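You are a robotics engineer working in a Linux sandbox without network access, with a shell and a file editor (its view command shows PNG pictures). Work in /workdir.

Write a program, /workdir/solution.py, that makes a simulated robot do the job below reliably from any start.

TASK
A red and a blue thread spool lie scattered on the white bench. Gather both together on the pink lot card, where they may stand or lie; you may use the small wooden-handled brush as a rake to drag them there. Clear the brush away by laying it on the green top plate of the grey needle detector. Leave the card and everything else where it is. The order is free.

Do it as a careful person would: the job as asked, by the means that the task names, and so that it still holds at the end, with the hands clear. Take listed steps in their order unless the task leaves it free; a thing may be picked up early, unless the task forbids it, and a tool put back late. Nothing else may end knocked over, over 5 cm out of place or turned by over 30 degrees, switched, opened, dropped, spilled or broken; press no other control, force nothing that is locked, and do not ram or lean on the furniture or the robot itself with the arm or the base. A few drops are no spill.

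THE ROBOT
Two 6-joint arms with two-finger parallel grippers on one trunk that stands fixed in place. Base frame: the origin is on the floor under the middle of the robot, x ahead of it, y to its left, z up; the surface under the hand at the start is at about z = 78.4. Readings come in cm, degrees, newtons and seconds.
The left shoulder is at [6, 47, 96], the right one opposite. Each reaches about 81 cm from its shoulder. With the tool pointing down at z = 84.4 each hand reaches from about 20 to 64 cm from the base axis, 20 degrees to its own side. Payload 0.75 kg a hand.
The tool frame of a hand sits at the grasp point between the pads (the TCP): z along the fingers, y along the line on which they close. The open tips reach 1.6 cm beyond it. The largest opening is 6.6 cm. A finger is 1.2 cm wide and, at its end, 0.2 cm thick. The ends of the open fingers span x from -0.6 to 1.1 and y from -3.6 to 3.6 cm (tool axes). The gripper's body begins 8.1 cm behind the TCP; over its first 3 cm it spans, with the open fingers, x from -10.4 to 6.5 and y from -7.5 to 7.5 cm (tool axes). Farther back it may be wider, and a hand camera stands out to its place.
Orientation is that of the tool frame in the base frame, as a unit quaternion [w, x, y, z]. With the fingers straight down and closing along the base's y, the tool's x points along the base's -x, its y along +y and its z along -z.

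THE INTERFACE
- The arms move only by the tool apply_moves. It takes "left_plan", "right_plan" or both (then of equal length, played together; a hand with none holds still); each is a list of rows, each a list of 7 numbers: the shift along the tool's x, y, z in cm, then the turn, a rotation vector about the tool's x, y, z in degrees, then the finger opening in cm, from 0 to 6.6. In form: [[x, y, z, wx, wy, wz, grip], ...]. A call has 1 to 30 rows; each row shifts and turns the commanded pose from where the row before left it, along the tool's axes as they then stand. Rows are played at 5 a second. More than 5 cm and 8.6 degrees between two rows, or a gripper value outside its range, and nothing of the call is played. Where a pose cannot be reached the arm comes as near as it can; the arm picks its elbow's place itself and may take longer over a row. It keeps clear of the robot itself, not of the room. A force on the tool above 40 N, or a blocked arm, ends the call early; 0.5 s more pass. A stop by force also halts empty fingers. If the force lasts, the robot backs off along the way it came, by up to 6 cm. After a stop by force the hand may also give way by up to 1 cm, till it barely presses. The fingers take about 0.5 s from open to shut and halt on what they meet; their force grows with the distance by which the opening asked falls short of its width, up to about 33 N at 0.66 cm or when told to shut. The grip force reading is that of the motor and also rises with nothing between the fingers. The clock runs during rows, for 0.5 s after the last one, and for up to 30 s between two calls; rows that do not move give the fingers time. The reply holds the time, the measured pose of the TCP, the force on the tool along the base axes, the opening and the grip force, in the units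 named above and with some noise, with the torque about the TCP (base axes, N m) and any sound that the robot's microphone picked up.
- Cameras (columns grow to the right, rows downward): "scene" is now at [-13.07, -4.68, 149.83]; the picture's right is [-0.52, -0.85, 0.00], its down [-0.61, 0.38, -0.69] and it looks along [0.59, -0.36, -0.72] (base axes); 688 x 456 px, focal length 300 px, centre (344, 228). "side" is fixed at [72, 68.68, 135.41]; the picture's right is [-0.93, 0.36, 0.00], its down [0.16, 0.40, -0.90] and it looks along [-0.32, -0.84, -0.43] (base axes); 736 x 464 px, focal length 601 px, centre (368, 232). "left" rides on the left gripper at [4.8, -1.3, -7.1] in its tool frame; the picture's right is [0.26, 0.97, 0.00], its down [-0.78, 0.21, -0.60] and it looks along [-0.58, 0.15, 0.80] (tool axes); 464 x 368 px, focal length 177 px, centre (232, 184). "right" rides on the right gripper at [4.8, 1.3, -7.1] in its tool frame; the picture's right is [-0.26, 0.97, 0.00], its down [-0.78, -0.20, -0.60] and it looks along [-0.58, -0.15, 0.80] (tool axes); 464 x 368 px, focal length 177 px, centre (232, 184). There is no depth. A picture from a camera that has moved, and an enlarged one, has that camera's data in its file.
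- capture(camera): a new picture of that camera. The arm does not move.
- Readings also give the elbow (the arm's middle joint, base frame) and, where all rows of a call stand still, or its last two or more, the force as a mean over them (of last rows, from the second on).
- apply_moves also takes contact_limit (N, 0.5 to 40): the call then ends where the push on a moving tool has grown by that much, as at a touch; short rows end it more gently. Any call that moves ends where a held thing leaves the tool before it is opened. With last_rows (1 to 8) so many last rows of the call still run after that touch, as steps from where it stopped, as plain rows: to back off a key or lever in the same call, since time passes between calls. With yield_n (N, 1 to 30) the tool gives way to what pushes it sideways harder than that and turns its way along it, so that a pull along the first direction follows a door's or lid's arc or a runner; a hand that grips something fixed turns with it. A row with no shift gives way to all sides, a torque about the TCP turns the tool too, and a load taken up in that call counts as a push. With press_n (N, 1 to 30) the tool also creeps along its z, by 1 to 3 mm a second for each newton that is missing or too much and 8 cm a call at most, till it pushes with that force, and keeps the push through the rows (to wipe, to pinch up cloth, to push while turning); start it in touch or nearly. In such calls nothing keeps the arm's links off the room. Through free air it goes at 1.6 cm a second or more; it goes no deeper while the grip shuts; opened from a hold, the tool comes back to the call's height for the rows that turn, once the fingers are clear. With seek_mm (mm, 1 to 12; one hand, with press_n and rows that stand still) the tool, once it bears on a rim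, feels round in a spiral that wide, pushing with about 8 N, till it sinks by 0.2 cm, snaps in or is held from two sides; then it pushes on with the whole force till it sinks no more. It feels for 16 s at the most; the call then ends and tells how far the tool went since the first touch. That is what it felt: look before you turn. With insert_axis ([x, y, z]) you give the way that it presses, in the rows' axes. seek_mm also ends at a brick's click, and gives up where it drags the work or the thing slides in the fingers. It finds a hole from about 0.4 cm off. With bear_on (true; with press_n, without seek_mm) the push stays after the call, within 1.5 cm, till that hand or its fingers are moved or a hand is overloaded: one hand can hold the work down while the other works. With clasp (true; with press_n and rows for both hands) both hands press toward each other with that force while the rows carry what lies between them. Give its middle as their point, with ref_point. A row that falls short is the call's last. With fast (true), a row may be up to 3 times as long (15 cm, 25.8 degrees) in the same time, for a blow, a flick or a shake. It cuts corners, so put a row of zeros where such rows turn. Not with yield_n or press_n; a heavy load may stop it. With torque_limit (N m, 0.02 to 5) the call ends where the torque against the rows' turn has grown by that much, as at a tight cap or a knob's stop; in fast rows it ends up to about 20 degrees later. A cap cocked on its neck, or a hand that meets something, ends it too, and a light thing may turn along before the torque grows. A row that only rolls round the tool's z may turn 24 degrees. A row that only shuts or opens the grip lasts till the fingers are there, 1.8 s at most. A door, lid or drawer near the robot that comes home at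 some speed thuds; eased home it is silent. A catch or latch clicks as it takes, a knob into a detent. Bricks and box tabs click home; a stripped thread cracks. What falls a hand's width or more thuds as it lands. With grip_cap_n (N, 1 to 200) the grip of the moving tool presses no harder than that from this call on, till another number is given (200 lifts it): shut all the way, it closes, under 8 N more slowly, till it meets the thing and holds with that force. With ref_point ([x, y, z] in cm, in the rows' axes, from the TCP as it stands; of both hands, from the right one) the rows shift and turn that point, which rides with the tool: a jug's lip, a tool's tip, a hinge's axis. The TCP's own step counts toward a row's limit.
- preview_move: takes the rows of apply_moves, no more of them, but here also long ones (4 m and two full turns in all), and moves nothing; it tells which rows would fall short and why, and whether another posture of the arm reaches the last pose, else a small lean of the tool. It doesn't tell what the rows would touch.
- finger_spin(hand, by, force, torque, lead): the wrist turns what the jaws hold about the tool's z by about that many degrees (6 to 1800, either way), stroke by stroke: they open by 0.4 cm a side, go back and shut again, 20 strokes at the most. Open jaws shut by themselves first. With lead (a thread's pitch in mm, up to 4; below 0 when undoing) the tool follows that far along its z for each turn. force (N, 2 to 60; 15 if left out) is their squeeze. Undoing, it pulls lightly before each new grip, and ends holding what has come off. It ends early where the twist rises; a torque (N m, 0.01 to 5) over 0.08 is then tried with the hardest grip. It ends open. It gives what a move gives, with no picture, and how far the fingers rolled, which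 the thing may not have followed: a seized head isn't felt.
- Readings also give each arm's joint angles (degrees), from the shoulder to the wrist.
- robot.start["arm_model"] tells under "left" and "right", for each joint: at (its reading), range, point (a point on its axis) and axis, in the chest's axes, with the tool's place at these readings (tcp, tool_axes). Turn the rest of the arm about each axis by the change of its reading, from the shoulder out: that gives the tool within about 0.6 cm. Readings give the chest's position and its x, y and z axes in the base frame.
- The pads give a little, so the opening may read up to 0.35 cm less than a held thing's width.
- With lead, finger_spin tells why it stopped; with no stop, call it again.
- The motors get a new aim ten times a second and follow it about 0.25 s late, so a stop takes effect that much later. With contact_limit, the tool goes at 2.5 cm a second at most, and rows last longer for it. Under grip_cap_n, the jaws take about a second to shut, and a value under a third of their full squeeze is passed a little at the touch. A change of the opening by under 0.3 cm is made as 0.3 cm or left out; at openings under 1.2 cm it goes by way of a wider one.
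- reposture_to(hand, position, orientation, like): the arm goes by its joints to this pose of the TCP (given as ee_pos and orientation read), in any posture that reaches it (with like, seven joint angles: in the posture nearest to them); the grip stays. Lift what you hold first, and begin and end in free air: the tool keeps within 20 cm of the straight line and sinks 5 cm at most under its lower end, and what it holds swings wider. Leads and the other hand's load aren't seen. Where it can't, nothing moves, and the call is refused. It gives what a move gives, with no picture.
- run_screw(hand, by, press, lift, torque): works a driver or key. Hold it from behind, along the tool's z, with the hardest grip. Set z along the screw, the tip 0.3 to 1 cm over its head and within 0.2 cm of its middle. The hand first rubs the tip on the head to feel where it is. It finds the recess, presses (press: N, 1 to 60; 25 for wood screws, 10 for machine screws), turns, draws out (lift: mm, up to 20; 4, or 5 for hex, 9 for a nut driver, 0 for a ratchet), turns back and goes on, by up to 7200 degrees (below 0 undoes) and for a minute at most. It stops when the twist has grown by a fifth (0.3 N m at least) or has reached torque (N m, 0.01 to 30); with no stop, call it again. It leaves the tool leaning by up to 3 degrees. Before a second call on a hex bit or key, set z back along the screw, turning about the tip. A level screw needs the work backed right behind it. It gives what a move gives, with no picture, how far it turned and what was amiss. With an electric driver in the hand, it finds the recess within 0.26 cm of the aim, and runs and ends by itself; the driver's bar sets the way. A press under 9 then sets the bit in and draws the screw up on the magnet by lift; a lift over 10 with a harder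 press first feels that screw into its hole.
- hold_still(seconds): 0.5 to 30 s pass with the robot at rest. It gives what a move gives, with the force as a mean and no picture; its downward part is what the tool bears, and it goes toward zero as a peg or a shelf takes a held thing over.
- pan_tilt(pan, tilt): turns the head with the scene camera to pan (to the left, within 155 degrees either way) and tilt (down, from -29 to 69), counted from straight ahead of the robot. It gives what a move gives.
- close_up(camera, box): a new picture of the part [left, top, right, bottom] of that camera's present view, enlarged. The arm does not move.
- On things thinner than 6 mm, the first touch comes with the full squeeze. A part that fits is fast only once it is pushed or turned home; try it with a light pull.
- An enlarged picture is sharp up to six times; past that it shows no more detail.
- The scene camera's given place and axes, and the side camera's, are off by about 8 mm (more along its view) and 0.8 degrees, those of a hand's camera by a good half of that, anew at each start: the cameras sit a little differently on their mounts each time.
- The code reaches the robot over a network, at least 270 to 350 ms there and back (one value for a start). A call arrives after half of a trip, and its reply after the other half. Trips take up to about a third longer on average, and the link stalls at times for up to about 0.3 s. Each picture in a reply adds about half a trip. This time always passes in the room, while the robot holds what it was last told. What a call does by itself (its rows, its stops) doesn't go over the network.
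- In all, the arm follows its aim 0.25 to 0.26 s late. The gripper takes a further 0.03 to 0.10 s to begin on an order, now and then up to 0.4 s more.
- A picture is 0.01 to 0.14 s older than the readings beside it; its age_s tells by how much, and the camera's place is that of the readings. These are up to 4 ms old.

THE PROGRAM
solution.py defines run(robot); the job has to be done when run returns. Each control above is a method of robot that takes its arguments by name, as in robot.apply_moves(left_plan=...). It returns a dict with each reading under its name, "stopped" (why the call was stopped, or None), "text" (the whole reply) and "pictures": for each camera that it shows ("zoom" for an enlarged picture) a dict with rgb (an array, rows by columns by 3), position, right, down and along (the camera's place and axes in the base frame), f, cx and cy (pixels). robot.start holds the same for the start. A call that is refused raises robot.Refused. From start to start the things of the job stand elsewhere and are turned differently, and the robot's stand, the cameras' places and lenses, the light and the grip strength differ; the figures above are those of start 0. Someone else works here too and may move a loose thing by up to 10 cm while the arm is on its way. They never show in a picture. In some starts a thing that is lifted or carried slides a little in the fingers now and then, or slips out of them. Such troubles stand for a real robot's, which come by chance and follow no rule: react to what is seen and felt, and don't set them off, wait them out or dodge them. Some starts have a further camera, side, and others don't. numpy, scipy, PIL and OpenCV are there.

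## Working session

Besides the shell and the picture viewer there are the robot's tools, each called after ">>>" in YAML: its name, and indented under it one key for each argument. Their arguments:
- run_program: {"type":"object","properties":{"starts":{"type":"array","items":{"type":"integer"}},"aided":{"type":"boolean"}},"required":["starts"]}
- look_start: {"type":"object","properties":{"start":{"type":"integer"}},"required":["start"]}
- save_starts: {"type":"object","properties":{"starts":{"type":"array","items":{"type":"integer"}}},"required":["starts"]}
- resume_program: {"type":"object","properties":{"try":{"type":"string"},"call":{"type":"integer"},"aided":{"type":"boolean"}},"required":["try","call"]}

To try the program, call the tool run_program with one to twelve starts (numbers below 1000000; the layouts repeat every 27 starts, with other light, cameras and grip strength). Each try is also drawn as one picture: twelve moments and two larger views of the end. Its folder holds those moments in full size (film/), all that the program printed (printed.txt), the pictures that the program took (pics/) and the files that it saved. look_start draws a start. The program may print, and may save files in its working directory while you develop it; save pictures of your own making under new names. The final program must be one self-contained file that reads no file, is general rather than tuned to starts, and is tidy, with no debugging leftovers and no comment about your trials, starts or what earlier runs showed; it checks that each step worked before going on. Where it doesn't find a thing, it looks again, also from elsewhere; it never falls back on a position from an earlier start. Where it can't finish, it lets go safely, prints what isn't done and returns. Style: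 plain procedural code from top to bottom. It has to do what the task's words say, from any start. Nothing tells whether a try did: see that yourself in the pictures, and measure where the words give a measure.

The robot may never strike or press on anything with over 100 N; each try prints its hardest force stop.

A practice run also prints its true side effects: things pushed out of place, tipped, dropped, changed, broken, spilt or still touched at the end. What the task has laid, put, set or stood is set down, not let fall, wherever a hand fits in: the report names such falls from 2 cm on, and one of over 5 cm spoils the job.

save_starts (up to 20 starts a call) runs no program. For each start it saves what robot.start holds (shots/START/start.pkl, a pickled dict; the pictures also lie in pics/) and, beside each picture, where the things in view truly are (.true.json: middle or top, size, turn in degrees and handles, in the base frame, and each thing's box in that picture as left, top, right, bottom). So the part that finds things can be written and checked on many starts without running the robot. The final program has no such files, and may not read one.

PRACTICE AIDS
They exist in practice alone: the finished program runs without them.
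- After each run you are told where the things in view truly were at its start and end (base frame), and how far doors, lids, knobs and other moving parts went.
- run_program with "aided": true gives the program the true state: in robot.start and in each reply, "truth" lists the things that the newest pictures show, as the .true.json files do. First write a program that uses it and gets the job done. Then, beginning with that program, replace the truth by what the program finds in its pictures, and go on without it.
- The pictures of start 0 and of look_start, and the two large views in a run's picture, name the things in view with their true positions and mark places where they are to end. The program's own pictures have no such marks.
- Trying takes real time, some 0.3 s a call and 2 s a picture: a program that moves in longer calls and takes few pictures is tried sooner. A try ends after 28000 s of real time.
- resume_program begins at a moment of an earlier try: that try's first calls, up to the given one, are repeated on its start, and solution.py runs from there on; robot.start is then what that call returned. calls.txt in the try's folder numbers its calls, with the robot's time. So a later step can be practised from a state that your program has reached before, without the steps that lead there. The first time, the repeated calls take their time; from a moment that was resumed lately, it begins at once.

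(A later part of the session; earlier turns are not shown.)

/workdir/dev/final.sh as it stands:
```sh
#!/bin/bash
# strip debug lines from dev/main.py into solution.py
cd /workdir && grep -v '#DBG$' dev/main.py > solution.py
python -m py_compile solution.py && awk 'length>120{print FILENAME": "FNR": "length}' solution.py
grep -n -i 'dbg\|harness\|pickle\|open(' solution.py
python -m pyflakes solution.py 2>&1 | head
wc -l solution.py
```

View /tmp/m.png

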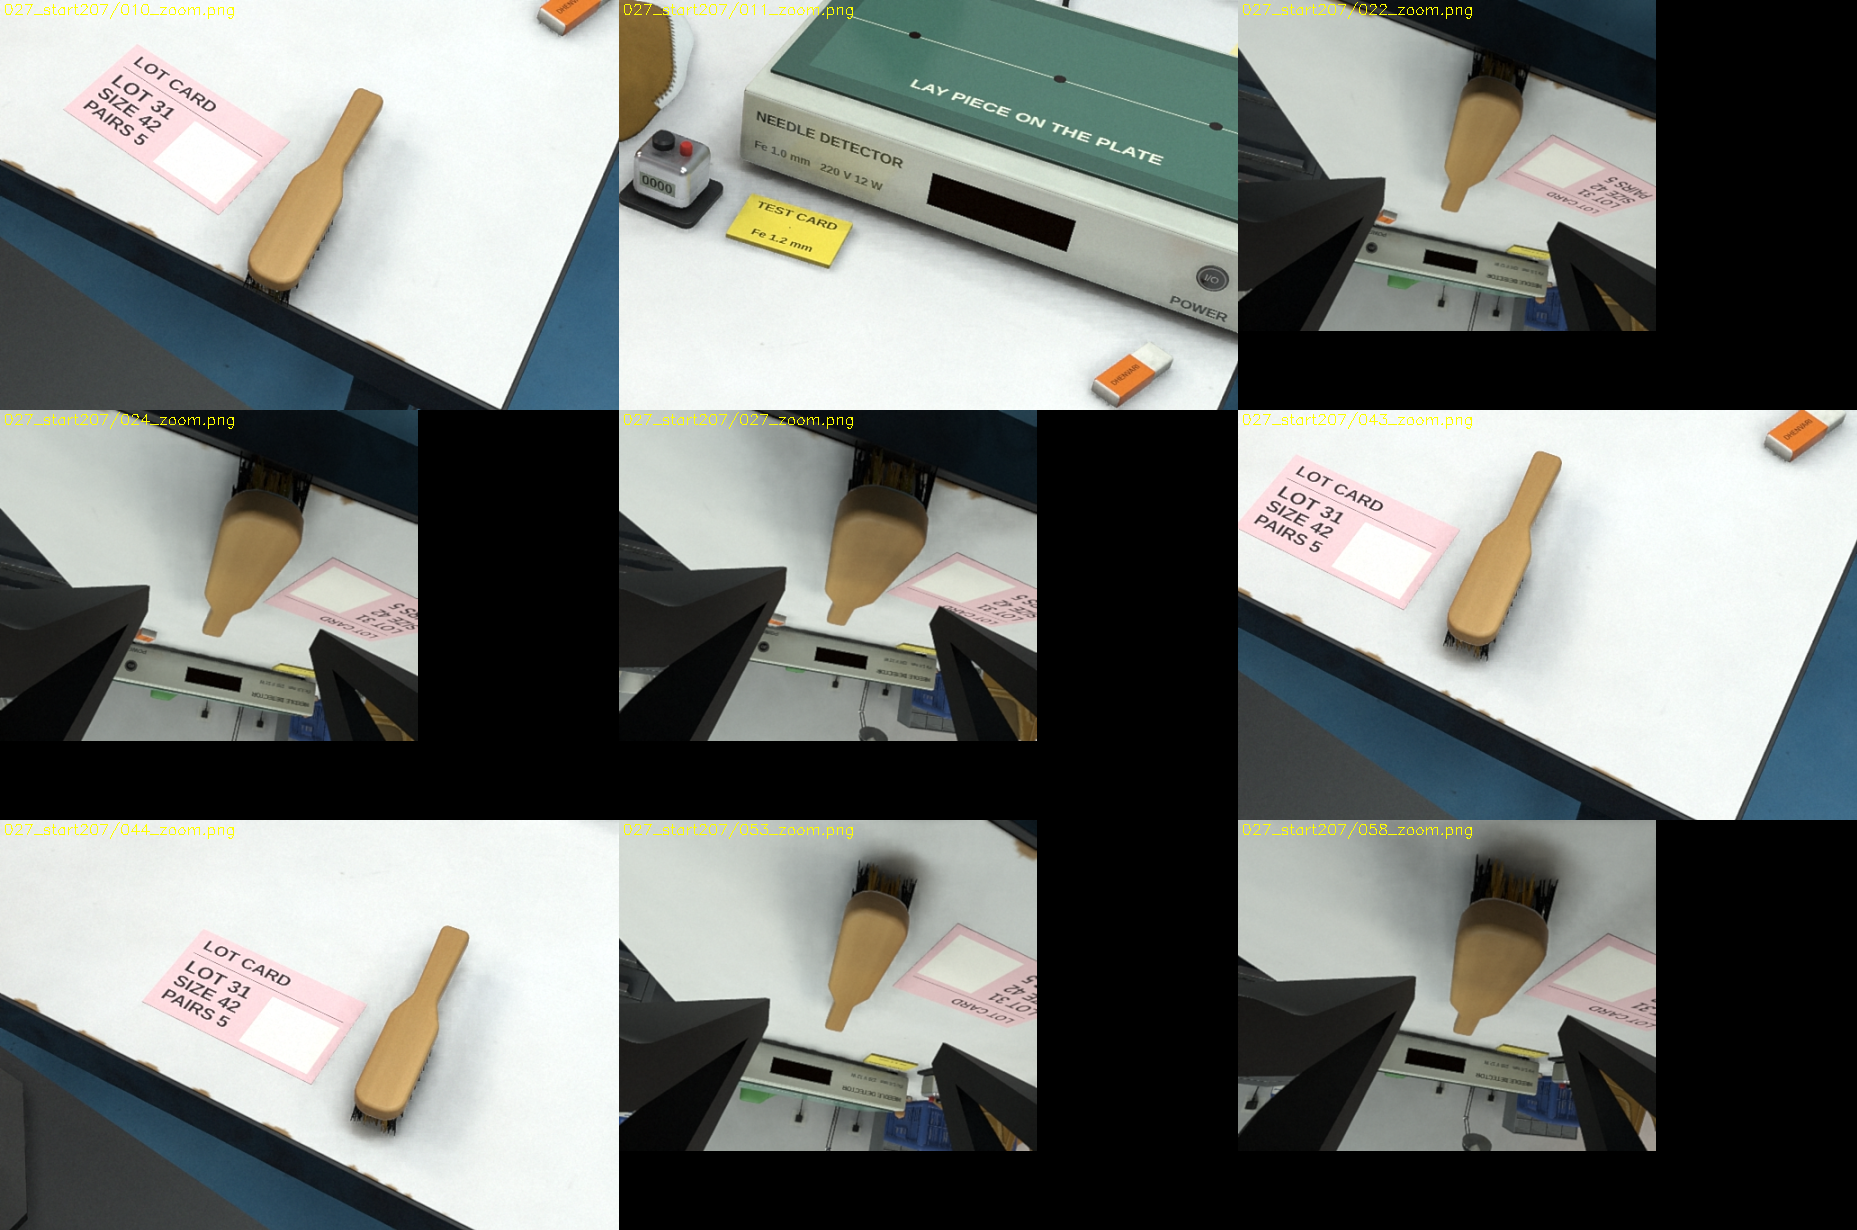

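```bash
cd /workdir && bash dev/final.sh; cp solution.py dev/final2.py; sed -n 48,62p solution.py; grep -c DBG solution.py; cat dev/meas.py
```

```text
python3.13: No module named pyflakes
1133 solution.py
CARD_PRINT = ((-5.45, 1.1, 2.2, 3.1), (-5.7, 5.7, 1.5, 1.65), (-5.45, -0.6, -0.05, 0.95),
              (-5.45, -0.6, -1.45, -0.5), (-5.45, -0.6, -2.85, -1.95))

# The map of the bench, in cells of 1 cm, and the headings that plans choose from.
MAP_CORNER, MAP_SHAPE = np.array([0.0, -105.0]), (106, 216, 32)
HEADINGS = np.arange(-180.0, 180.0, 10.0)
STOPOVER_COST = 3.0
DETOURS = tuple(product((0, -25, 25), (0, 10, 20, 30)))


# ---------------------------------------------------------------- geometry

def turned(rotation_vector):
    return Rotation.from_rotvec(np.asarray(rotation_vector, float), degrees=True).as_matrix()

0
import numpy as np,sys
def loc(p,c,a):
    a=np.radians(a); d=np.array(p[:2])-c[:2]
    return np.array([d@[np.cos(a),np.sin(a)],d@[-np.sin(a),np.cos(a)]])
for l in sys.stdin:
    if not l.strip(): continue
    v=[float(x) for x in l.replace(',',' ').split()]
    n=int(v[0]); s1=v[1:4]; c=v[4:7]; ca=v[7]; s2=v[8:11]; b=v[11:14]; ba=v[14]; p=v[15:18]; pa=v[18]
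    m=[(np.array([6.35,3.8])-np.abs(loc(s,np.array(c),ca))).min()-1.4 for s in (s1,s2)]
    u=np.array([np.cos(np.radians(ba)),np.sin(np.radians(ba))]); w=np.array([-u[1],u[0]])
    bm=min((np.array([19,9.5])-np.abs(loc(np.array(b[:2])+i*8*u+j*1.6*w,np.array(p),pa))).min() for i in(-1,1) for j in(-1,1))
    print(n,'spool rim inside card by %.1f %.1f, dz %.1f %.1f | brush box inside plate by %.1f dz %.1f'%(*m,s1[2]-c[2],s2[2]-c[2],bm,b[2]-p[2]))
```

>>> run_program:
  starts: [300,301,302,303,304,305,306,307,308]

```text
start 300: the program ran to its end; ended at 246 s after 178 calls; force stops 0; side effects: none; picture: runs/028_start300/film.png
truly, at the start (base frame, cm): thread spool middle [29.4, 56.4, 80.7], turned -43.0 degrees; lot card top [46.2, 35.3, 78.6], turned 99.0 degrees; thread spool middle [36.0, 50.8, 80.7], turned -15.0 degrees; suede brush middle [46.1, 10.5, 80.0], turned -29.0 degrees; detector plate top [78.3, 28.5, 86.7], turned -83.0 degrees; count key middle [54.9, 45.8, 83.7], slid to -0.0 (shut 0.0, open 0.5); tally counter middle [55.0, 45.0, 81.0], turned -83.0 degrees; lot card middle [46.2, 35.3, 78.6], turned 102.0 degrees; tied bundle of ten uppers middle [49.9, -89.0, 100.8], turned 6.0 degrees; single boot upper from beside the counter middle [59.3, 61.2, 85.2]; detector test card middle [57.1, 35.2, 78.8], turned -77.0 degrees
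truly, at the end (base frame, cm): thread spool middle [46.0, 37.2, 80.8], turned -122.0 degrees; lot card top [46.2, 35.3, 78.6], turned 99.0 degrees; thread spool middle [46.3, 32.9, 80.8], turned -35.0 degrees; suede brush middle [78.0, 40.2, 88.2], turned 163.0 degrees; detector plate top [78.3, 28.5, 86.7], turned -83.0 degrees; count key middle [54.9, 45.8, 83.7], slid to -0.0 (shut 0.0, open 0.5); zero key middle [55.1, 43.8, 83.7], slid to -0.0 (shut 0.0, open 0.5); lot card middle [46.2, 35.3, 78.6], turned 102.0 degrees; tally counter middle [55.0, 45.0, 81.0], turned -83.0 degrees
truly, parts that move: count key slides from 0 (shut) to 5 (open) mm: -0 at the start, -0 to -0 on the way, -0 at the end; zero key slides from 0 (shut) to 5 (open) mm: -0 at the start, -0 to -0 on the way, -0 at the end; detector power key slides from 0 (shut) to 2 (open) mm: -0 at the start, -0 to -0 on the way, -0 at the end
Moving the brush onto the bench with the left hand.
Moving the brush onto the plate with the left hand.
Moving the red spool onto the card with the left hand.
Moving the blue spool onto the card with the left hand.
The blue spool is not where it was seen.
Moving the blue spool onto the card with the left hand.
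Done: both spools are on the card and the brush lies on the plate.

start 301: the program ran to its end; ended at 178 s after 134 calls; force stops 0; side effects: none; picture: runs/028_start301/film.png
truly, at the start (base frame, cm): thread spool middle [38.8, 72.3, 79.5], turned -51.0 degrees; lot card top [33.2, 50.7, 77.4], turned -138.0 degrees; thread spool middle [45.2, 54.7, 79.5], turned -121.0 degrees; suede brush middle [52.3, 22.5, 78.7], turned 52.0 degrees; detector plate top [79.4, 32.4, 85.5], turned -85.0 degrees; lot card middle [33.2, 50.7, 77.4], turned -135.0 degrees; zero key middle [56.5, 48.1, 82.5], slid to -0.0 (shut 0.0, open 0.5); count key middle [56.4, 50.1, 82.5], slid to -0.0 (shut 0.0, open 0.5); tally counter middle [56.4, 49.3, 79.7], turned -85.0 degrees; eraser middle [59.4, 11.9, 77.9], turned -15.0 degrees; detector test card middle [58.4, 39.5, 77.6], turned -79.0 degrees; single boot upper from beside the counter middle [61.1, 65.4, 84.0]
truly, at the end (base frame, cm): thread spool middle [31.4, 49.2, 79.5], turned -51.0 degrees; lot card top [33.2, 50.7, 77.4], turned -138.0 degrees; thread spool middle [34.5, 52.6, 79.5], turned -121.0 degrees; suede brush middle [76.6, 41.3, 86.9], turned 174.0 degrees; detector plate top [79.4, 32.4, 85.5], turned -85.0 degrees; lot card middle [33.2, 50.7, 77.4], turned -135.0 degrees; zero key middle [56.5, 48.1, 82.5], slid to -0.0 (shut 0.0, open 0.5); count key middle [56.4, 50.1, 82.5], slid to -0.0 (shut 0.0, open 0.5)
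truly, parts that move: zero key slides from 0 (shut) to 5 (open) mm: -0 at the start, -0 to -0 on the way, -0 at the end; count key slides from 0 (shut) to 5 (open) mm: -0 at the start, -0 to -0 on the way, -0 at the end; detector power key slides from 0 (shut) to 2 (open) mm: -0 at the start, -0 to -0 on the way, -0 at the end
Moving the brush onto the plate with the left hand.
Moving the red spool onto the card with the left hand.
Moving the blue spool onto the card with the left hand.
Done: both spools are on the card and the brush lies on the plate.

start 302: the program ran to its end; ended at 188 s after 138 calls; force stops 0; side effects: none; picture: runs/028_start302/film.png
truly, at the start (base frame, cm): thread spool middle [51.2, 7.3, 81.1], turned 46.0 degrees; lot card top [32.6, -12.9, 79.0], turned 174.0 degrees; thread spool middle [43.4, 2.7, 81.1], turned 66.0 degrees; suede brush middle [29.2, -26.7, 80.4], turned -114.0 degrees; detector plate top [76.4, -22.2, 87.1], turned -96.0 degrees; count key middle [57.5, -0.1, 84.1], slid to -0.0 (shut 0.0, open 0.5); zero key middle [57.3, -2.1, 84.1], slid to -0.0 (shut 0.0, open 0.5); lot card middle [32.6, -12.9, 79.0], turned 177.0 degrees; tally counter middle [57.4, -0.9, 81.4], turned -96.0 degrees; detector test card middle [57.3, -10.9, 79.2], turned -90.0 degrees; single boot upper from beside the counter middle [65.3, 13.9, 85.6]; eraser middle [52.7, -38.1, 79.5], turned -26.0 degrees
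truly, at the end (base frame, cm): thread spool middle [29.8, -13.3, 81.2], turned 67.0 degrees; lot card top [32.6, -13.0, 79.0], turned 174.0 degrees; thread spool middle [35.2, -13.3, 81.2], turned 64.0 degrees; suede brush middle [75.4, -32.2, 88.6], turned -155.0 degrees; detector plate top [76.4, -22.2, 87.1], turned -96.0 degrees; eraser middle [52.7, -38.1, 79.5], turned -26.0 degrees
truly, parts that move: count key slides from 0 (shut) to 5 (open) mm: -0 at the start, -0 to -0 on the way, -0 at the end; zero key slides from 0 (shut) to 5 (open) mm: -0 at the start, -0 to -0 on the way, -0 at the end; detector power key slides from 0 (shut) to 2 (open) mm: -0 at the start, -0 to -0 on the way, -0 at the end
Moving the brush onto the plate with the right hand.
The brush is not where it was seen.
Moving the brush onto the plate with the right hand.
Moving the red spool onto the card with the right hand.
Moving the blue spool onto the card with the left hand.
Done: both spools are on the card and the brush lies on the plate.

start 303: the program ran to its end; ended at 225 s after 167 calls; force stops 0; side effects: none; picture: runs/028_start303/film.png
truly, at the start (base frame, cm): thread spool middle [48.3, -2.6, 80.9], turned -174.0 degrees; lot card top [35.3, -34.2, 78.8], turned -118.0 degrees; thread spool middle [26.9, -4.6, 80.9], turned -98.0 degrees; suede brush middle [36.9, -49.2, 80.2], turned -17.0 degrees; detector plate top [77.8, -38.7, 86.9], turned -93.0 degrees; top boot upper from the right pile of two middle [55.0, 68.3, 86.3]; bottom boot upper from the right pile of two middle [55.1, 68.3, 85.4]; leather offcut middle [40.2, 75.6, 78.9], turned -103.0 degrees; leather offcut middle [45.5, 77.2, 78.9], turned -103.0 degrees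; lot card middle [35.3, -34.2, 78.8], turned -115.0 degrees; single boot upper from beside the glue smear middle [71.3, 38.9, 85.4]; top boot upper from the left pile of two middle [53.1, 88.0, 86.3]; eraser middle [54.9, -55.9, 79.4], turned -23.0 degrees; bottom boot upper from the left pile of two middle [53.3, 88.0, 85.4]; detector test card middle [58.1, -28.5, 79.0], turned -87.0 degrees; detector power key middle [64.1, -53.9, 83.7], slid to -0.0 (shut 0.0, open 0.2)
truly, at the end (base frame, cm): thread spool middle [34.2, -36.7, 81.0], turned -172.0 degrees; lot card top [35.3, -34.2, 78.8], turned -118.0 degrees; thread spool middle [36.6, -32.4, 81.0], turned -129.0 degrees; suede brush middle [77.5, -41.4, 88.4], turned -163.0 degrees; detector plate top [77.8, -38.7, 86.9], turned -93.0 degrees; lot card middle [35.3, -34.2, 78.8], turned -115.0 degrees
truly, parts that move: detector power key slides from 0 (shut) to 2 (open) mm: -0 at the start, -0 to -0 on the way, -0 at the end; zero key slides from 0 (shut) to 5 (open) mm: -0 at the start, -0 to -0 on the way, -0 at the end; count key slides from 0 (shut) to 5 (open) mm: -0 at the start, -0 to -0 on the way, -0 at the end
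Moving the brush onto the bench with the right hand.
Moving the brush onto the plate with the right hand.
Moving the red spool onto the card with the right hand.
Moving the blue spool onto the card with the right hand.
Done: both spools are on the card and the brush lies on the plate.

start 304: the program ran to its end; ended at 178 s after 134 calls; force stops 0; side effects: none; picture: runs/028_start304/film.png
truly, at the start (base frame, cm): thread spool middle [35.0, 2.6, 81.1], turned -158.0 degrees; lot card top [41.1, -18.3, 79.0], turned -88.0 degrees; thread spool middle [33.1, 19.0, 81.1], turned -48.0 degrees; suede brush middle [38.9, -34.4, 80.4], turned 166.0 degrees; detector plate top [75.0, -16.0, 87.1], turned -89.0 degrees; count key middle [53.4, 3.4, 84.1], slid to -0.0 (shut 0.0, open 0.5); zero key middle [53.4, 1.4, 84.1], slid to -0.0 (shut 0.0, open 0.5); lot card middle [41.1, -18.3, 79.0], turned -85.0 degrees; tally counter middle [53.4, 2.6, 81.4], turned -89.0 degrees; eraser middle [53.6, -34.9, 79.6], turned -19.0 degrees; detector test card middle [54.6, -7.4, 79.2], turned -83.0 degrees; single boot upper from beside the counter middle [59.3, 18.3, 85.6]; detector power key middle [62.6, -32.3, 83.9], slid to -0.0 (shut 0.0, open 0.2)
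truly, at the end (base frame, cm): thread spool middle [41.5, -20.9, 81.2], turned -116.0 degrees; lot card top [41.0, -18.4, 79.0], turned -88.0 degrees; thread spool middle [40.5, -16.4, 81.2], turned -53.0 degrees; suede brush middle [74.4, -25.6, 88.6], turned -141.0 degrees; detector plate top [75.0, -16.0, 87.1], turned -89.0 degrees; single boot upper from before the crate middle [58.4, 38.1, 85.6]; eraser middle [53.6, -34.9, 79.6], turned -19.0 degrees
truly, parts that move: count key slides from 0 (shut) to 5 (open) mm: -0 at the start, -0 to -0 on the way, -0 at the end; zero key slides from 0 (shut) to 5 (open) mm: -0 at the start, -0 to -0 on the way, -0 at the end; detector power key slides from 0 (shut) to 2 (open) mm: -0 at the start, -0 to -0 on the way, -0 at the end
Moving the brush onto the plate with the right hand.
Moving the red spool onto the card with the right hand.
Moving the blue spool onto the card with the right hand.
Done: both spools are on the card and the brush lies on the plate.

start 305: the program ran to its end; ended at 248 s after 168 calls; force stops 0; side effects: none; picture: runs/028_start305/film.png
truly, at the start (base frame, cm): thread spool middle [50.0, 5.3, 79.9], turned -175.0 degrees; lot card top [40.1, -0.8, 77.8], turned 63.0 degrees; thread spool middle [28.3, 16.6, 79.9], turned -132.0 degrees; suede brush middle [30.2, -18.1, 79.2], turned -92.0 degrees; detector plate top [74.9, -12.8, 85.9], turned -93.0 degrees; lot card middle [40.1, -0.8, 77.8], turned 66.0 degrees; count key middle [58.4, 4.8, 82.9], slid to -0.0 (shut 0.0, open 0.5); tally counter middle [58.3, 4.0, 80.2], turned -95.0 degrees; detector power key middle [61.3, -28.1, 82.7], slid to -0.0 (shut 0.0, open 0.2); eraser middle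 [54.6, -33.3, 78.3], turned -25.0 degrees; detector test card middle [58.5, -6.1, 78.0], turned -89.0 degrees; single boot upper from beside the counter middle [65.8, 19.0, 84.4]
truly, at the end (base frame, cm): thread spool middle [39.0, -3.3, 80.0], turned 115.0 degrees; lot card top [40.1, -0.8, 77.8], turned 63.0 degrees; thread spool middle [40.6, 1.3, 80.0], turned -135.0 degrees; suede brush middle [73.2, -21.5, 87.4], turned -139.0 degrees; detector plate top [74.9, -12.8, 85.9], turned -93.0 degrees
truly, parts that move: count key slides from 0 (shut) to 5 (open) mm: -0 at the start, -0 to -0 on the way, -0 at the end; detector power key slides from 0 (shut) to 2 (open) mm: -0 at the start, -0 to -0 on the way, -0 at the end; zero key slides from 0 (shut) to 5 (open) mm: -0 at the start, -0 to -0 on the way, -0 at the end
Moving the brush onto the plate with the right hand.
The brush slipped from the fingers.
Moving the brush onto the plate with the right hand.
Moving the red spool onto the card with the left hand.
The red spool is not where it was seen.
Moving the red spool onto the card with the left hand.
Moving the blue spool onto the card with the left hand.
Done: both spools are on the card and the brush lies on the plate.

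start 306: the program ran to its end; ended at 255 s after 180 calls; force stops 0; side effects: none; picture: runs/028_start306/film.png
truly, at the start (base frame, cm): thread spool middle [47.5, 70.4, 80.1], turned 45.0 degrees; lot card top [35.5, 44.4, 78.0], turned -131.0 degrees; thread spool middle [24.9, 62.4, 80.1], turned -120.0 degrees; suede brush middle [37.3, 26.1, 79.3], turned 10.0 degrees; detector plate top [79.4, 31.6, 86.1], turned -86.0 degrees; lot card middle [35.5, 44.4, 77.9], turned -128.0 degrees; tied bundle of ten uppers middle [45.1, -84.4, 100.2], turned 3.0 degrees; count key middle [56.8, 50.0, 83.0], slid to -0.0 (shut 0.0, open 0.5); tally counter middle [56.9, 49.2, 80.3], turned -86.0 degrees; detector test card middle [58.5, 39.3, 78.2], turned -80.0 degrees
truly, at the end (base frame, cm): thread spool middle [33.9, 42.3, 80.1], turned 52.0 degrees; lot card top [35.5, 44.4, 78.0], turned -131.0 degrees; thread spool middle [37.5, 46.5, 80.1], turned -151.0 degrees; suede brush middle [77.9, 39.0, 87.5], turned 161.0 degrees; detector plate top [79.4, 31.6, 86.1], turned -86.0 degrees; lot card middle [35.5, 44.4, 77.9], turned -128.0 degrees; count key middle [56.8, 50.0, 83.0], slid to -0.0 (shut 0.0, open 0.5); tied bundle of ten uppers middle [45.1, -84.4, 100.2], turned 3.0 degrees
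truly, parts that move: count key slides from 0 (shut) to 5 (open) mm: -0 at the start, -0 to -0 on the way, -0 at the end; zero key slides from 0 (shut) to 5 (open) mm: -0 at the start, -0 to -0 on the way, -0 at the end; detector power key slides from 0 (shut) to 2 (open) mm: -0 at the start, -0 to -0 on the way, -0 at the end
Moving the brush onto the plate with the left hand.
The brush is not where it was seen.
Moving the brush onto the bench with the left hand.
Moving the brush onto the plate with the left hand.
Moving the red spool onto the card with the left hand.
Moving the blue spool onto the card with the left hand.
Done: both spools are on the card and the brush lies on the plate.

start 307: the program ran to its end; ended at 178 s after 130 calls; force stops 0; side effects: none; picture: runs/028_start307/film.png
truly, at the start (base frame, cm): thread spool middle [37.9, 72.2, 79.7], turned -167.0 degrees; lot card top [32.4, 33.7, 77.6], turned -104.0 degrees; thread spool middle [35.6, 60.5, 79.7], turned 155.0 degrees; suede brush middle [45.8, 16.7, 78.9], turned 80.0 degrees; detector plate top [80.9, 33.2, 85.7], turned -84.0 degrees; lot card middle [32.4, 33.7, 77.6], turned -101.0 degrees; count key middle [57.6, 50.6, 82.7], slid to -0.0 (shut 0.0, open 0.5); zero key middle [57.9, 48.7, 82.7], slid to -0.0 (shut 0.0, open 0.5); tally counter middle [57.7, 49.8, 79.9], turned -84.0 degrees; tied bundle of ten uppers middle [51.8, -84.1, 99.8], turned 6.0 degrees; detector test card middle [59.8, 40.0, 77.8], turned -78.0 degrees; single boot upper from beside the counter middle [62.2, 66.0, 84.2]
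truly, at the end (base frame, cm): thread spool middle [33.4, 36.3, 79.7], turned 73.0 degrees; lot card top [32.4, 33.7, 77.6], turned -104.0 degrees; thread spool middle [32.3, 30.8, 79.7], turned 105.0 degrees; suede brush middle [80.1, 46.7, 87.1], turned 180.0 degrees; detector plate top [80.9, 33.2, 85.7], turned -84.0 degrees; lot card middle [32.4, 33.7, 77.6], turned -101.0 degrees; zero key middle [57.9, 48.7, 82.7], slid to -0.0 (shut 0.0, open 0.5)
truly, parts that move: count key slides from 0 (shut) to 5 (open) mm: -0 at the start, -0 to -0 on the way, -0 at the end; zero key slides from 0 (shut) to 5 (open) mm: -0 at the start, -0 to -0 on the way, -0 at the end; detector power key slides from 0 (shut) to 2 (open) mm: -0 at the start, -0 to -0 on the way, -0 at the end
Moving the brush onto the plate with the left hand.
Moving the red spool onto the card with the left hand.
Moving the blue spool onto the card with the left hand.
Done: both spools are on the card and the brush lies on the plate.

start 308: the program ran to its end; ended at 172 s after 129 calls; force stops 0; side effects: none; picture: runs/028_start308/film.png
truly, at the start (base frame, cm): thread spool middle [51.3, 22.2, 80.7], turned -10.0 degrees; lot card top [37.2, -0.2, 78.6], turned -2.0 degrees; thread spool middle [35.6, 7.5, 80.7], turned 94.0 degrees; suede brush middle [41.4, -35.8, 80.0], turned -34.0 degrees; detector plate top [77.6, -20.3, 86.7], turned -95.0 degrees; eraser middle [54.3, -36.7, 79.1], turned -25.0 degrees; detector power key middle [63.5, -35.1, 83.5], slid to -0.0 (shut 0.0, open 0.2); lot card middle [37.2, -0.2, 78.6], turned 1.0 degrees; detector test card middle [58.2, -9.5, 78.8], turned -89.0 degrees; zero key middle [58.0, -0.6, 83.7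], slid to -0.0 (shut 0.0, open 0.5); count key middle [58.2, 1.4, 83.7], slid to -0.0 (shut 0.0, open 0.5); needle detector middle [76.9, -20.2, 82.7], turned -95.0 degrees; tally counter middle [58.1, 0.6, 81.0], turned -95.0 degrees
truly, at the end (base frame, cm): thread spool middle [39.5, 0.0, 80.8], turned -40.0 degrees; lot card top [37.2, -0.2, 78.6], turned -2.0 degrees; thread spool middle [34.7, 0.1, 80.8], turned 95.0 degrees; suede brush middle [76.6, -30.7, 88.2], turned -158.0 degrees; detector plate top [77.6, -20.3, 86.7], turned -95.0 degrees
truly, parts that move: detector power key slides from 0 (shut) to 2 (open) mm: -0 at the start, -0 to -0 on the way, -0 at the end; zero key slides from 0 (shut) to 5 (open) mm: -0 at the start, -0 to -0 on the way, -0 at the end; count key slides from 0 (shut) to 5 (open) mm: -0 at the start, -0 to -0 on the way, -0 at the end
Moving the brush onto the plate with the right hand.
Moving the red spool onto the card with the right hand.
Moving the blue spool onto the card with the left hand.
Done: both spools are on the card and the brush lies on the plate.
```

```bash
cd /workdir && python dev/meas.py <<'E'
300 46.0 37.2 80.8 46.2 35.3 78.6 99 46.3 32.9 80.8 78.0 40.2 88.2 163 78.3 28.5 86.7 -83
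301 31.4 49.2 79.5 33.2 50.7 77.4 -138 34.5 52.6 79.5 76.6 41.3 86.9 174 79.4 32.4 85.5 -85
302 29.8 -13.3 81.2 32.6 -13.0 79.0 174 35.2 -13.3 81.2 75.4 -32.2 88.6 -155 76.4 -22.2 87.1 -96
303 34.2 -36.7 81.0 35.3 -34.2 78.8 -118 36.6 -32.4 81.0 77.5 -41.4 88.4 -163 77.8 -38.7 86.9 -93
304 41.5 -20.9 81.2 41.0 -18.4 79.0 -88 40.5 -16.4 81.2 74.4 -25.6 88.6 -141 75.0 -16.0 87.1 -89
305 39.0 -3.3 80.0 40.1 -0.8 77.8 63 40.6 1.3 80.0 73.2 -21.5 87.4 -139 74.9 -12.8 85.9 -93
306 33.9 42.3 80.1 35.5 44.4 78.0 -131 37.5 46.5 80.1 77.9 39.0 87.5 161 79.4 31.6 86.1 -86
307 33.4 36.3 79.7 32.4 33.7 77.6 -104 32.3 30.8 79.7 80.1 46.7 87.1 180 80.9 33.2 85.7 -84
308 39.5 0.0 80.8 37.2 -0.2 78.6 -2 34.7 0.1 80.8 76.6 -30.7 88.2 -158 77.6 -20.3 86.7 -95
E
```

```text
300 spool rim inside card by 2.3 2.1, dz 2.2 2.2 | brush box inside plate by 0.4 dz 1.5
301 spool rim inside card by 2.3 1.9, dz 2.1 2.1 | brush box inside plate by -0.7 dz 1.4
302 spool rim inside card by 1.8 2.3, dz 2.2 2.2 | brush box inside plate by 1.8 dz 1.5
303 spool rim inside card by 2.2 2.1, dz 2.2 2.2 | brush box inside plate by 1.3 dz 1.5
304 spool rim inside card by 2.0 2.0, dz 2.2 2.2 | brush box inside plate by 1.4 dz 1.5
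305 spool rim inside card by 2.2 1.9, dz 2.2 2.2 | brush box inside plate by 1.4 dz 1.5
306 spool rim inside card by 2.2 2.1, dz 2.1 2.1 | brush box inside plate by 0.5 dz 1.4
307 spool rim inside card by 2.1 1.8, dz 2.1 2.1 | brush box inside plate by 0.8 dz 1.4
308 spool rim inside card by 2.1 2.2, dz 2.2 2.2 | brush box inside plate by 1.6 dz 1.5
```

>>> run_program:
  starts: [309,310,311,312,313,314,315,316,317]

```text
start 309: the program ran to its end; ended at 189 s after 144 calls; force stops 0; side effects: none; picture: runs/029_start309/film.png
truly, at the start (base frame, cm): thread spool middle [46.0, 14.4, 79.4], turned 118.0 degrees; lot card top [31.5, -8.2, 77.3], turned 161.0 degrees; thread spool middle [37.3, 1.9, 79.4], turned -95.0 degrees; suede brush middle [47.5, -29.6, 78.7], turned 149.0 degrees; detector plate top [74.9, -20.5, 85.4], turned -92.0 degrees; count key middle [54.2, -0.1, 82.4], slid to -0.0 (shut 0.0, open 0.5); zero key middle [54.1, -2.1, 82.4], slid to -0.0 (shut 0.0, open 0.5); lot card middle [31.5, -8.2, 77.3], turned 164.0 degrees; tally counter middle [54.1, -0.9, 79.7], turned -92.0 degrees; single boot upper from beside the counter middle [60.7, 14.5, 83.9]; detector test card middle [54.9, -11.0, 77.5], turned -86.0 degrees; eraser middle [52.6, -38.4, 77.8], turned -22.0 degrees; detector power key middle [61.7, -36.2, 82.2], slid to -0.0 (shut 0.0, open 0.2); single boot upper from before the crate middle [60.7, 34.3, 83.9]
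truly, at the end (base frame, cm): thread spool middle [34.1, -9.7, 79.5], turned 159.0 degrees; lot card top [31.5, -8.2, 77.3], turned 161.0 degrees; thread spool middle [28.8, -7.6, 79.5], turned -95.0 degrees; suede brush middle [74.4, -27.7, 86.9], turned -140.0 degrees; detector plate top [74.9, -20.5, 85.4], turned -92.0 degrees
truly, parts that move: count key slides from 0 (shut) to 5 (open) mm: -0 at the start, -0 to -0 on the way, -0 at the end; zero key slides from 0 (shut) to 5 (open) mm: -0 at the start, -0 to -0 on the way, -0 at the end; detector power key slides from 0 (shut) to 2 (open) mm: -0 at the start, -0 to -0 on the way, -0 at the end
Moving the brush onto the plate with the right hand.
The brush is not where it was seen.
Moving the brush onto the plate with the right hand.
Moving the red spool onto the card with the right hand.
Moving the blue spool onto the card with the left hand.
Done: both spools are on the card and the brush lies on the plate.

start 310: the program ran to its end; ended at 264 s after 188 calls; force stops 0; side effects: none; picture: runs/029_start310/film.png
truly, at the start (base frame, cm): thread spool middle [46.6, 56.8, 79.4], turned -78.0 degrees; lot card top [43.4, 33.7, 77.3], turned -16.0 degrees; thread spool middle [23.6, 52.7, 79.4], turned -46.0 degrees; suede brush middle [31.9, 11.8, 78.7], turned 156.0 degrees; detector plate top [77.9, 25.2, 85.4], turned -83.0 degrees; lot card middle [43.4, 33.7, 77.3], turned -13.0 degrees; zero key middle [54.7, 40.5, 82.4], slid to -0.0 (shut 0.0, open 0.5); count key middle [54.5, 42.4, 82.4], slid to -0.0 (shut 0.0, open 0.5); tally counter middle [54.6, 41.6, 79.7], turned -83.0 degrees; detector test card middle [56.7, 31.8, 77.5], turned -77.0 degrees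; single boot upper from beside the counter middle [58.9, 57.8, 83.9]; tied bundle of ten uppers middle [49.4, -92.3, 99.5], turned 6.0 degrees
truly, at the end (base frame, cm): thread spool middle [44.6, 34.1, 79.5], turned -70.0 degrees; lot card top [43.4, 33.7, 77.3], turned -16.0 degrees; thread spool middle [40.7, 34.0, 79.5], turned -66.0 degrees; suede brush middle [76.2, 35.0, 86.9], turned 150.0 degrees; detector plate top [77.9, 25.2, 85.4], turned -83.0 degrees; count key middle [54.5, 42.4, 82.4], slid to -0.0 (shut 0.0, open 0.5); zero key middle [54.7, 40.5, 82.4], slid to -0.0 (shut 0.0, open 0.5); lot card middle [43.4, 33.7, 77.3], turned -13.0 degrees
truly, parts that move: zero key slides from 0 (shut) to 5 (open) mm: -0 at the start, -0 to -0 on the way, -0 at the end; count key slides from 0 (shut) to 5 (open) mm: -0 at the start, -0 to -0 on the way, -0 at the end; detector power key slides from 0 (shut) to 2 (open) mm: -0 at the start, -0 to -0 on the way, -0 at the end
Moving the brush onto the bench with the left hand.
Moving the brush onto the plate with the left hand.
The brush is not where it was seen.
Moving the brush onto the plate with the left hand.
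Moving the red spool onto the card with the left hand.
Moving the blue spool onto the card with the left hand.
Done: both spools are on the card and the brush lies on the plate.

start 311: the program ran to its end; ended at 226 s after 163 calls; force stops 0; side effects: none; picture: runs/029_start311/film.png
truly, at the start (base frame, cm): thread spool middle [51.3, 5.7, 79.6], turned 41.0 degrees; lot card top [33.3, -12.6, 77.5], turned 60.0 degrees; thread spool middle [30.3, 9.6, 79.6], turned 97.0 degrees; suede brush middle [37.8, -30.9, 78.8], turned 45.0 degrees; detector plate top [78.6, -29.1, 85.6], turned -95.0 degrees; lot card middle [33.3, -12.6, 77.5], turned 63.0 degrees; count key middle [59.1, -7.5, 82.6], slid to -0.0 (shut 0.0, open 0.5); zero key middle [59.0, -9.5, 82.6], slid to -0.0 (shut 0.0, open 0.5); tally counter middle [59.1, -8.3, 79.8], turned -95.0 degrees; detector test card middle [59.2, -18.4, 77.7], turned -89.0 degrees; single boot upper from beside the counter middle [66.6, 6.7, 84.1]; eraser middle [55.3, -45.6, 78.0], turned -25.0 degrees; single boot upper from before the crate middle [67.8, 26.4, 84.1]; detector power key middle [64.5, -43.9, 82.4], slid to -0.0 (shut 0.0, open 0.2)
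truly, at the end (base frame, cm): thread spool middle [34.5, -9.5, 79.6], turned -10.0 degrees; lot card top [33.3, -12.7, 77.5], turned 60.0 degrees; thread spool middle [31.8, -14.8, 79.6], turned 76.0 degrees; suede brush middle [77.5, -35.6, 87.0], turned -158.0 degrees; detector plate top [78.6, -29.1, 85.6], turned -95.0 degrees
truly, parts that move: count key slides from 0 (shut) to 5 (open) mm: -0 at the start, -0 to -0 on the way, -0 at the end; zero key slides from 0 (shut) to 5 (open) mm: -0 at the start, -0 to -0 on the way, -0 at the end; detector power key slides from 0 (shut) to 2 (open) mm: -0 at the start, -0 to -0 on the way, -0 at the end
Moving the brush onto the bench with the right hand.
Moving the brush onto the plate with the right hand.
Moving the red spool onto the card with the right hand.
Moving the blue spool onto the card with the left hand.
Done: both spools are on the card and the brush lies on the plate.

start 312: the program ran to its end; ended at 217 s after 156 calls; force stops 0; side effects: none; picture: runs/029_start312/film.png
truly, at the start (base frame, cm): thread spool middle [53.3, 16.7, 79.6], turned 156.0 degrees; lot card top [46.3, -4.3, 77.5], turned 174.0 degrees; thread spool middle [36.2, -2.8, 79.6], turned -35.0 degrees; suede brush middle [36.4, -26.5, 78.9], turned -124.0 degrees; detector plate top [79.3, -27.1, 85.6], turned -95.0 degrees; lot card middle [46.3, -4.3, 77.5], turned 177.0 degrees; count key middle [59.9, -5.3, 82.6], slid to -0.0 (shut 0.0, open 0.5); zero key middle [59.8, -7.3, 82.6], slid to -0.0 (shut 0.0, open 0.5); tally counter middle [59.9, -6.1, 79.9], turned -95.0 degrees; single boot upper from beside the counter middle [67.5, 8.8, 84.1]; detector test card middle [59.9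, -16.2, 77.7], turned -89.0 degrees
truly, at the end (base frame, cm): thread spool middle [47.5, -4.4, 79.7], turned 165.0 degrees; lot card top [46.3, -4.3, 77.5], turned 174.0 degrees; thread spool middle [42.9, -3.9, 79.7], turned -44.0 degrees; suede brush middle [78.8, -40.7, 87.1], turned -167.0 degrees; detector plate top [79.3, -27.1, 85.6], turned -95.0 degrees
truly, parts that move: count key slides from 0 (shut) to 5 (open) mm: -0 at the start, -0 to -0 on the way, -0 at the end; zero key slides from 0 (shut) to 5 (open) mm: -0 at the start, -0 to -0 on the way, -0 at the end
Moving the brush onto the plate with the right hand.
The brush needs another grip.
Moving the brush onto the plate with the right hand.
Moving the red spool onto the card with the right hand.
The red spool is not where it was seen.
Moving the red spool onto the card with the right hand.
Moving the blue spool onto the card with the left hand.
Done: both spools are on the card and the brush lies on the plate.

start 313: the program ran to its end; ended at 191 s after 141 calls; force stops 0; side effects: none; picture: runs/029_start313/film.png
truly, at the start (base frame, cm): thread spool middle [43.1, 70.6, 79.7], turned -23.0 degrees; lot card top [45.0, 43.9, 77.6], turned 67.0 degrees; thread spool middle [33.9, 48.9, 79.7], turned 49.0 degrees; suede brush middle [43.0, 17.2, 79.0], turned 75.0 degrees; detector plate top [78.1, 26.8, 85.7], turned -80.0 degrees; lot card middle [45.0, 43.9, 77.6], turned 70.0 degrees; count key middle [55.6, 47.3, 82.7], slid to -0.0 (shut 0.0, open 0.5); tied bundle of ten uppers middle [49.4, -87.5, 99.8], turned 6.0 degrees; tally counter middle [55.7, 46.5, 80.0], turned -84.0 degrees; detector test card middle [57.7, 36.6, 77.8], turned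 -78.0 degrees
truly, at the end (base frame, cm): thread spool middle [44.0, 41.4, 79.8], turned 6.0 degrees; lot card top [45.2, 43.9, 77.6], turned 68.0 degrees; thread spool middle [46.4, 46.7, 79.8], turned 50.0 degrees; suede brush middle [74.5, 31.8, 87.2], turned 145.0 degrees; detector plate top [78.1, 26.8, 85.7], turned -80.0 degrees; lot card middle [45.2, 43.9, 77.6], turned 71.0 degrees; zero key middle [55.8, 45.3, 82.7], slid to -0.0 (shut 0.0, open 0.5); count key middle [55.6, 47.3, 82.7], slid to -0.0 (shut 0.0, open 0.5)
truly, parts that move: count key slides from 0 (shut) to 5 (open) mm: -0 at the start, -0 to -0 on the way, -0 at the end; zero key slides from 0 (shut) to 5 (open) mm: -0 at the start, -0 to -0 on the way, -0 at the end
Moving the brush onto the plate with the left hand.
Moving the red spool onto the card with the left hand.
The red spool is not where it was seen.
Moving the red spool onto the card with the left hand.
Moving the blue spool onto the card with the left hand.
Done: both spools are on the card and the brush lies on the plate.

start 314: the program ran to its end; ended at 178 s after 130 calls; force stops 0; side effects: none; picture: runs/029_start314/film.png
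truly, at the start (base frame, cm): thread spool middle [44.4, 71.3, 79.7], turned -13.0 degrees; lot card top [36.7, 57.1, 77.6], turned -32.0 degrees; thread spool middle [22.7, 63.2, 79.7], turned -122.0 degrees; suede brush middle [46.3, 27.4, 78.9], turned -115.0 degrees; detector plate top [79.0, 38.0, 85.7], turned -81.0 degrees; tied bundle of ten uppers middle [50.1, -76.7, 99.8], turned 6.0 degrees; lot card middle [36.7, 57.1, 77.5], turned -29.0 degrees; zero key middle [55.0, 56.1, 82.6], slid to -0.0 (shut 0.0, open 0.5); count key middle [54.7, 58.1, 82.6], slid to -0.0 (shut 0.0, open 0.5); tally counter middle [54.8, 57.3, 79.9], turned -83.0 degrees; detector test card middle [57.0, 47.5, 77.8], turned -77.0 degrees; dust cloth middle [14.0, -78.7, 94.4], its own corners [[0.5, -94.4, 94.4], [28.5, -92.4, 94.5], [27.0, -64.0, 94.4], [-1.1, -66.0, 94.4]], 100% lying open; single boot upper from beside the counter middle [59.1, 73.5, 84.2]
truly, at the end (base frame, cm): thread spool middle [38.4, 55.8, 79.7], turned -102.0 degrees; lot card top [36.8, 57.1, 77.6], turned -32.0 degrees; thread spool middle [34.3, 58.4, 79.7], turned -101.0 degrees; suede brush middle [77.8, 46.0, 87.1], turned 161.0 degrees; detector plate top [79.0, 38.0, 85.7], turned -81.0 degrees; tied bundle of ten uppers middle [50.1, -76.7, 99.8], turned 6.0 degrees; lot card middle [36.8, 57.1, 77.5], turned -29.0 degrees
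truly, parts that move: zero key slides from 0 (shut) to 5 (open) mm: -0 at the start, -0 to -0 on the way, -0 at the end; count key slides from 0 (shut) to 5 (open) mm: -0 at the start, -0 to -0 on the way, -0 at the end; detector power key slides from 0 (shut) to 2 (open) mm: -0 at the start, -0 to -0 on the way, -0 at the end
Moving the brush onto the plate with the left hand.
Moving the red spool onto the card with the left hand.
Moving the blue spool onto the card with the left hand.
Done: both spools are on the card and the brush lies on the plate.

start 315: the program ran to its end; ended at 193 s after 133 calls; force stops 0; side effects: none; picture: runs/029_start315/film.png
truly, at the start (base frame, cm): thread spool middle [46.0, 60.5, 81.0], turned 44.0 degrees; lot card top [35.2, 25.0, 78.9], turned -96.0 degrees; thread spool middle [24.5, 59.0, 81.0], turned -179.0 degrees; suede brush middle [35.4, 14.5, 80.3], turned -172.0 degrees; detector plate top [78.9, 25.5, 87.0], turned -82.0 degrees; lot card middle [35.2, 25.0, 78.9], turned -93.0 degrees; zero key middle [57.2, 45.2, 84.0], slid to -0.0 (shut 0.0, open 0.5); count key middle [56.9, 47.2, 84.0], slid to -0.0 (shut 0.0, open 0.5); eraser middle [61.1, 9.1, 79.5], turned -13.0 degrees; tally counter middle [57.0, 46.4, 81.3], turned -83.0 degrees; detector power key middle [68.6, 7.8, 83.8], slid to -0.0 (shut 0.0, open 0.2); detector test card middle [59.2, 36.6, 79.1], turned -77.0 degrees
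truly, at the end (base frame, cm): thread spool middle [35.5, 27.6, 81.1], turned -97.0 degrees; lot card top [35.2, 25.0, 78.9], turned -96.0 degrees; thread spool middle [35.3, 22.2, 81.1], turned 31.0 degrees; suede brush middle [78.2, 36.1, 88.5], turned 160.0 degrees; detector plate top [78.9, 25.5, 87.0], turned -82.0 degrees; lot card middle [35.2, 25.0, 78.9], turned -93.0 degrees; count key middle [56.9, 47.2, 84.0], slid to -0.0 (shut 0.0, open 0.5); zero key middle [57.2, 45.2, 84.0], slid to -0.0 (shut 0.0, open 0.5)
truly, parts that move: zero key slides from 0 (shut) to 5 (open) mm: -0 at the start, -0 to -0 on the way, -0 at the end; count key slides from 0 (shut) to 5 (open) mm: -0 at the start, -0 to -0 on the way, -0 at the end; detector power key slides from 0 (shut) to 2 (open) mm: -0 at the start, -0 to -0 on the way, -0 at the end
Moving the brush onto the plate with the left hand.
Moving the red spool onto the card with the left hand.
Moving the blue spool onto the card with the left hand.
Done: both spools are on the card and the brush lies on the plate.

start 316: the program ran to its end; ended at 219 s after 164 calls; force stops 0; side effects: none; picture: runs/029_start316/film.png
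truly, at the start (base frame, cm): thread spool middle [35.0, 23.9, 79.2], turned 103.0 degrees; lot card top [43.3, -12.5, 77.1], turned -19.0 degrees; thread spool middle [40.1, -3.7, 79.2], turned -168.0 degrees; suede brush middle [36.1, -22.7, 78.4], turned 11.0 degrees; detector plate top [77.0, -22.3, 85.1], turned -97.0 degrees; count key middle [58.3, -0.1, 82.1], slid to -0.0 (shut 0.0, open 0.5); lot card middle [43.3, -12.5, 77.0], turned -16.0 degrees; tally counter middle [58.2, -0.9, 79.4], turned -97.0 degrees; single boot upper from beside the counter middle [66.2, 13.8, 83.7]; detector test card middle [57.9, -10.9, 77.3], turned -91.0 degrees; eraser middle [53.1, -38.1, 77.6], turned -27.0 degrees
truly, at the end (base frame, cm): thread spool middle [40.1, -12.0, 79.2], turned 55.0 degrees; lot card top [43.3, -12.5, 77.1], turned -19.0 degrees; thread spool middle [45.8, -12.7, 79.2], turned -179.0 degrees; suede brush middle [75.7, -30.3, 86.6], turned -148.0 degrees; detector plate top [77.0, -22.3, 85.1], turned -97.0 degrees
truly, parts that move: count key slides from 0 (shut) to 5 (open) mm: -0 at the start, -0 to -0 on the way, -0 at the end; detector power key slides from 0 (shut) to 2 (open) mm: -0 at the start, -0 to -0 on the way, -0 at the end; zero key slides from 0 (shut) to 5 (open) mm: -0 at the start, -0 to -0 on the way, -0 at the end
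Moving the brush onto the bench with the right hand.
Moving the brush onto the plate with the right hand.
Moving the red spool onto the card with the right hand.
Moving the blue spool onto the card with the left hand.
Done: both spools are on the card and the brush lies on the plate.

start 317: the program ran to its end; ended at 198 s after 147 calls; force stops 0; side effects: none; picture: runs/029_start317/film.png
truly, at the start (base frame, cm): thread spool middle [46.3, 11.4, 80.7], turned -168.0 degrees; lot card top [46.7, -15.1, 78.6], turned -66.0 degrees; thread spool middle [35.4, -3.7, 80.7], turned 172.0 degrees; suede brush middle [39.3, -44.5, 79.9], turned -86.0 degrees; detector plate top [78.9, -29.7, 86.7], turned -88.0 degrees; count key middle [57.1, -10.5, 83.7], slid to -0.0 (shut 0.0, open 0.5); lot card middle [46.7, -15.1, 78.6], turned -63.0 degrees; single boot upper from beside the counter middle [62.8, 4.5, 85.2]; tally counter middle [57.1, -11.3, 80.9], turned -88.0 degrees; single boot upper from before the crate middle [61.8, 24.2, 85.2]; detector test card middle [58.4, -21.3, 78.8], turned -82.0 degrees
truly, at the end (base frame, cm): thread spool middle [47.6, -17.2, 80.7], turned -100.0 degrees; lot card top [46.7, -15.0, 78.6], turned -66.0 degrees; thread spool middle [45.9, -12.5, 80.7], turned 153.0 degrees; suede brush middle [80.1, -38.1, 88.1], turned -169.0 degrees; detector plate top [78.9, -29.7, 86.7], turned -88.0 degrees
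truly, parts that move: count key slides from 0 (shut) to 5 (open) mm: -0 at the start, -0 to -0 on the way, -0 at the end; detector power key slides from 0 (shut) to 2 (open) mm: -0 at the start, -0 to -0 on the way, -0 at the end; zero key slides from 0 (shut) to 5 (open) mm: -0 at the start, -0 to -0 on the way, -0 at the end
Moving the brush onto the plate with the right hand.
Moving the red spool onto the card with the right hand.
Moving the blue spool onto the card with the right hand.
The blue spool is not where it was seen.
Moving the blue spool onto the card with the right hand.
Done: both spools are on the card and the brush lies on the plate.
```

```bash
cd /workdir && python dev/meas.py <<'E'
309 34.1 -9.7 79.5 31.5 -8.2 77.3 161 28.8 -7.6 79.5 74.4 -27.7 86.9 -140 74.9 -20.5 85.4 -92
310 44.6 34.1 79.5 43.4 33.7 77.3 -16 40.7 34.0 79.5 76.2 35.0 86.9 150 77.9 25.2 85.4 -83
311 34.5 -9.5 79.6 33.3 -12.7 77.5 60 31.8 -14.8 79.6 77.5 -35.6 87.0 -158 78.6 -29.1 85.6 -95
312 47.5 -4.4 79.7 46.3 -4.3 77.5 174 42.9 -3.9 79.7 78.8 -40.7 87.1 -167 79.3 -27.1 85.6 -95
313 44.0 41.4 79.8 45.2 43.9 77.6 68 46.4 46.7 79.8 74.5 31.8 87.2 145 78.1 26.8 85.7 -80
314 38.4 55.8 79.7 36.8 57.1 77.6 -32 34.3 58.4 79.7 77.8 46.0 87.1 161 79.0 38.0 85.7 -81
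315 35.5 27.6 81.1 35.2 25.0 78.9 -96 35.3 22.2 81.1 78.2 36.1 88.5 160 78.9 25.5 87.0 -82
316 40.1 -12.0 79.2 43.3 -12.5 77.1 -19 45.8 -12.7 79.2 75.7 -30.3 86.6 -148 77.0 -22.3 85.1 -97
317 47.6 -17.2 80.7 46.7 -15.0 78.6 -66 45.9 -12.5 80.7 80.1 -38.1 88.1 -169 78.9 -29.7 86.7 -88
E
```

```text
309 spool rim inside card by 1.8 2.1, dz 2.2 2.2 | brush box inside plate by 2.2 dz 1.5
310 spool rim inside card by 1.7 1.9, dz 2.2 2.2 | brush box inside plate by 1.7 dz 1.5
311 spool rim inside card by 1.6 2.2, dz 2.1 2.1 | brush box inside plate by 1.1 dz 1.4
312 spool rim inside card by 2.4 1.5, dz 2.2 2.2 | brush box inside plate by 0.7 dz 1.5
313 spool rim inside card by 2.2 1.9, dz 2.2 2.2 | brush box inside plate by 0.0 dz 1.5
314 spool rim inside card by 2.1 2.1, dz 2.1 2.1 | brush box inside plate by 1.6 dz 1.4
315 spool rim inside card by 2.3 2.0, dz 2.2 2.2 | brush box inside plate by 0.9 dz 1.5
316 spool rim inside card by 1.8 1.8, dz 2.1 2.1 | brush box inside plate by 2.0 dz 1.5
317 spool rim inside card by 2.3 2.1, dz 2.1 2.1 | brush box inside plate by 0.4 dz 1.4
```

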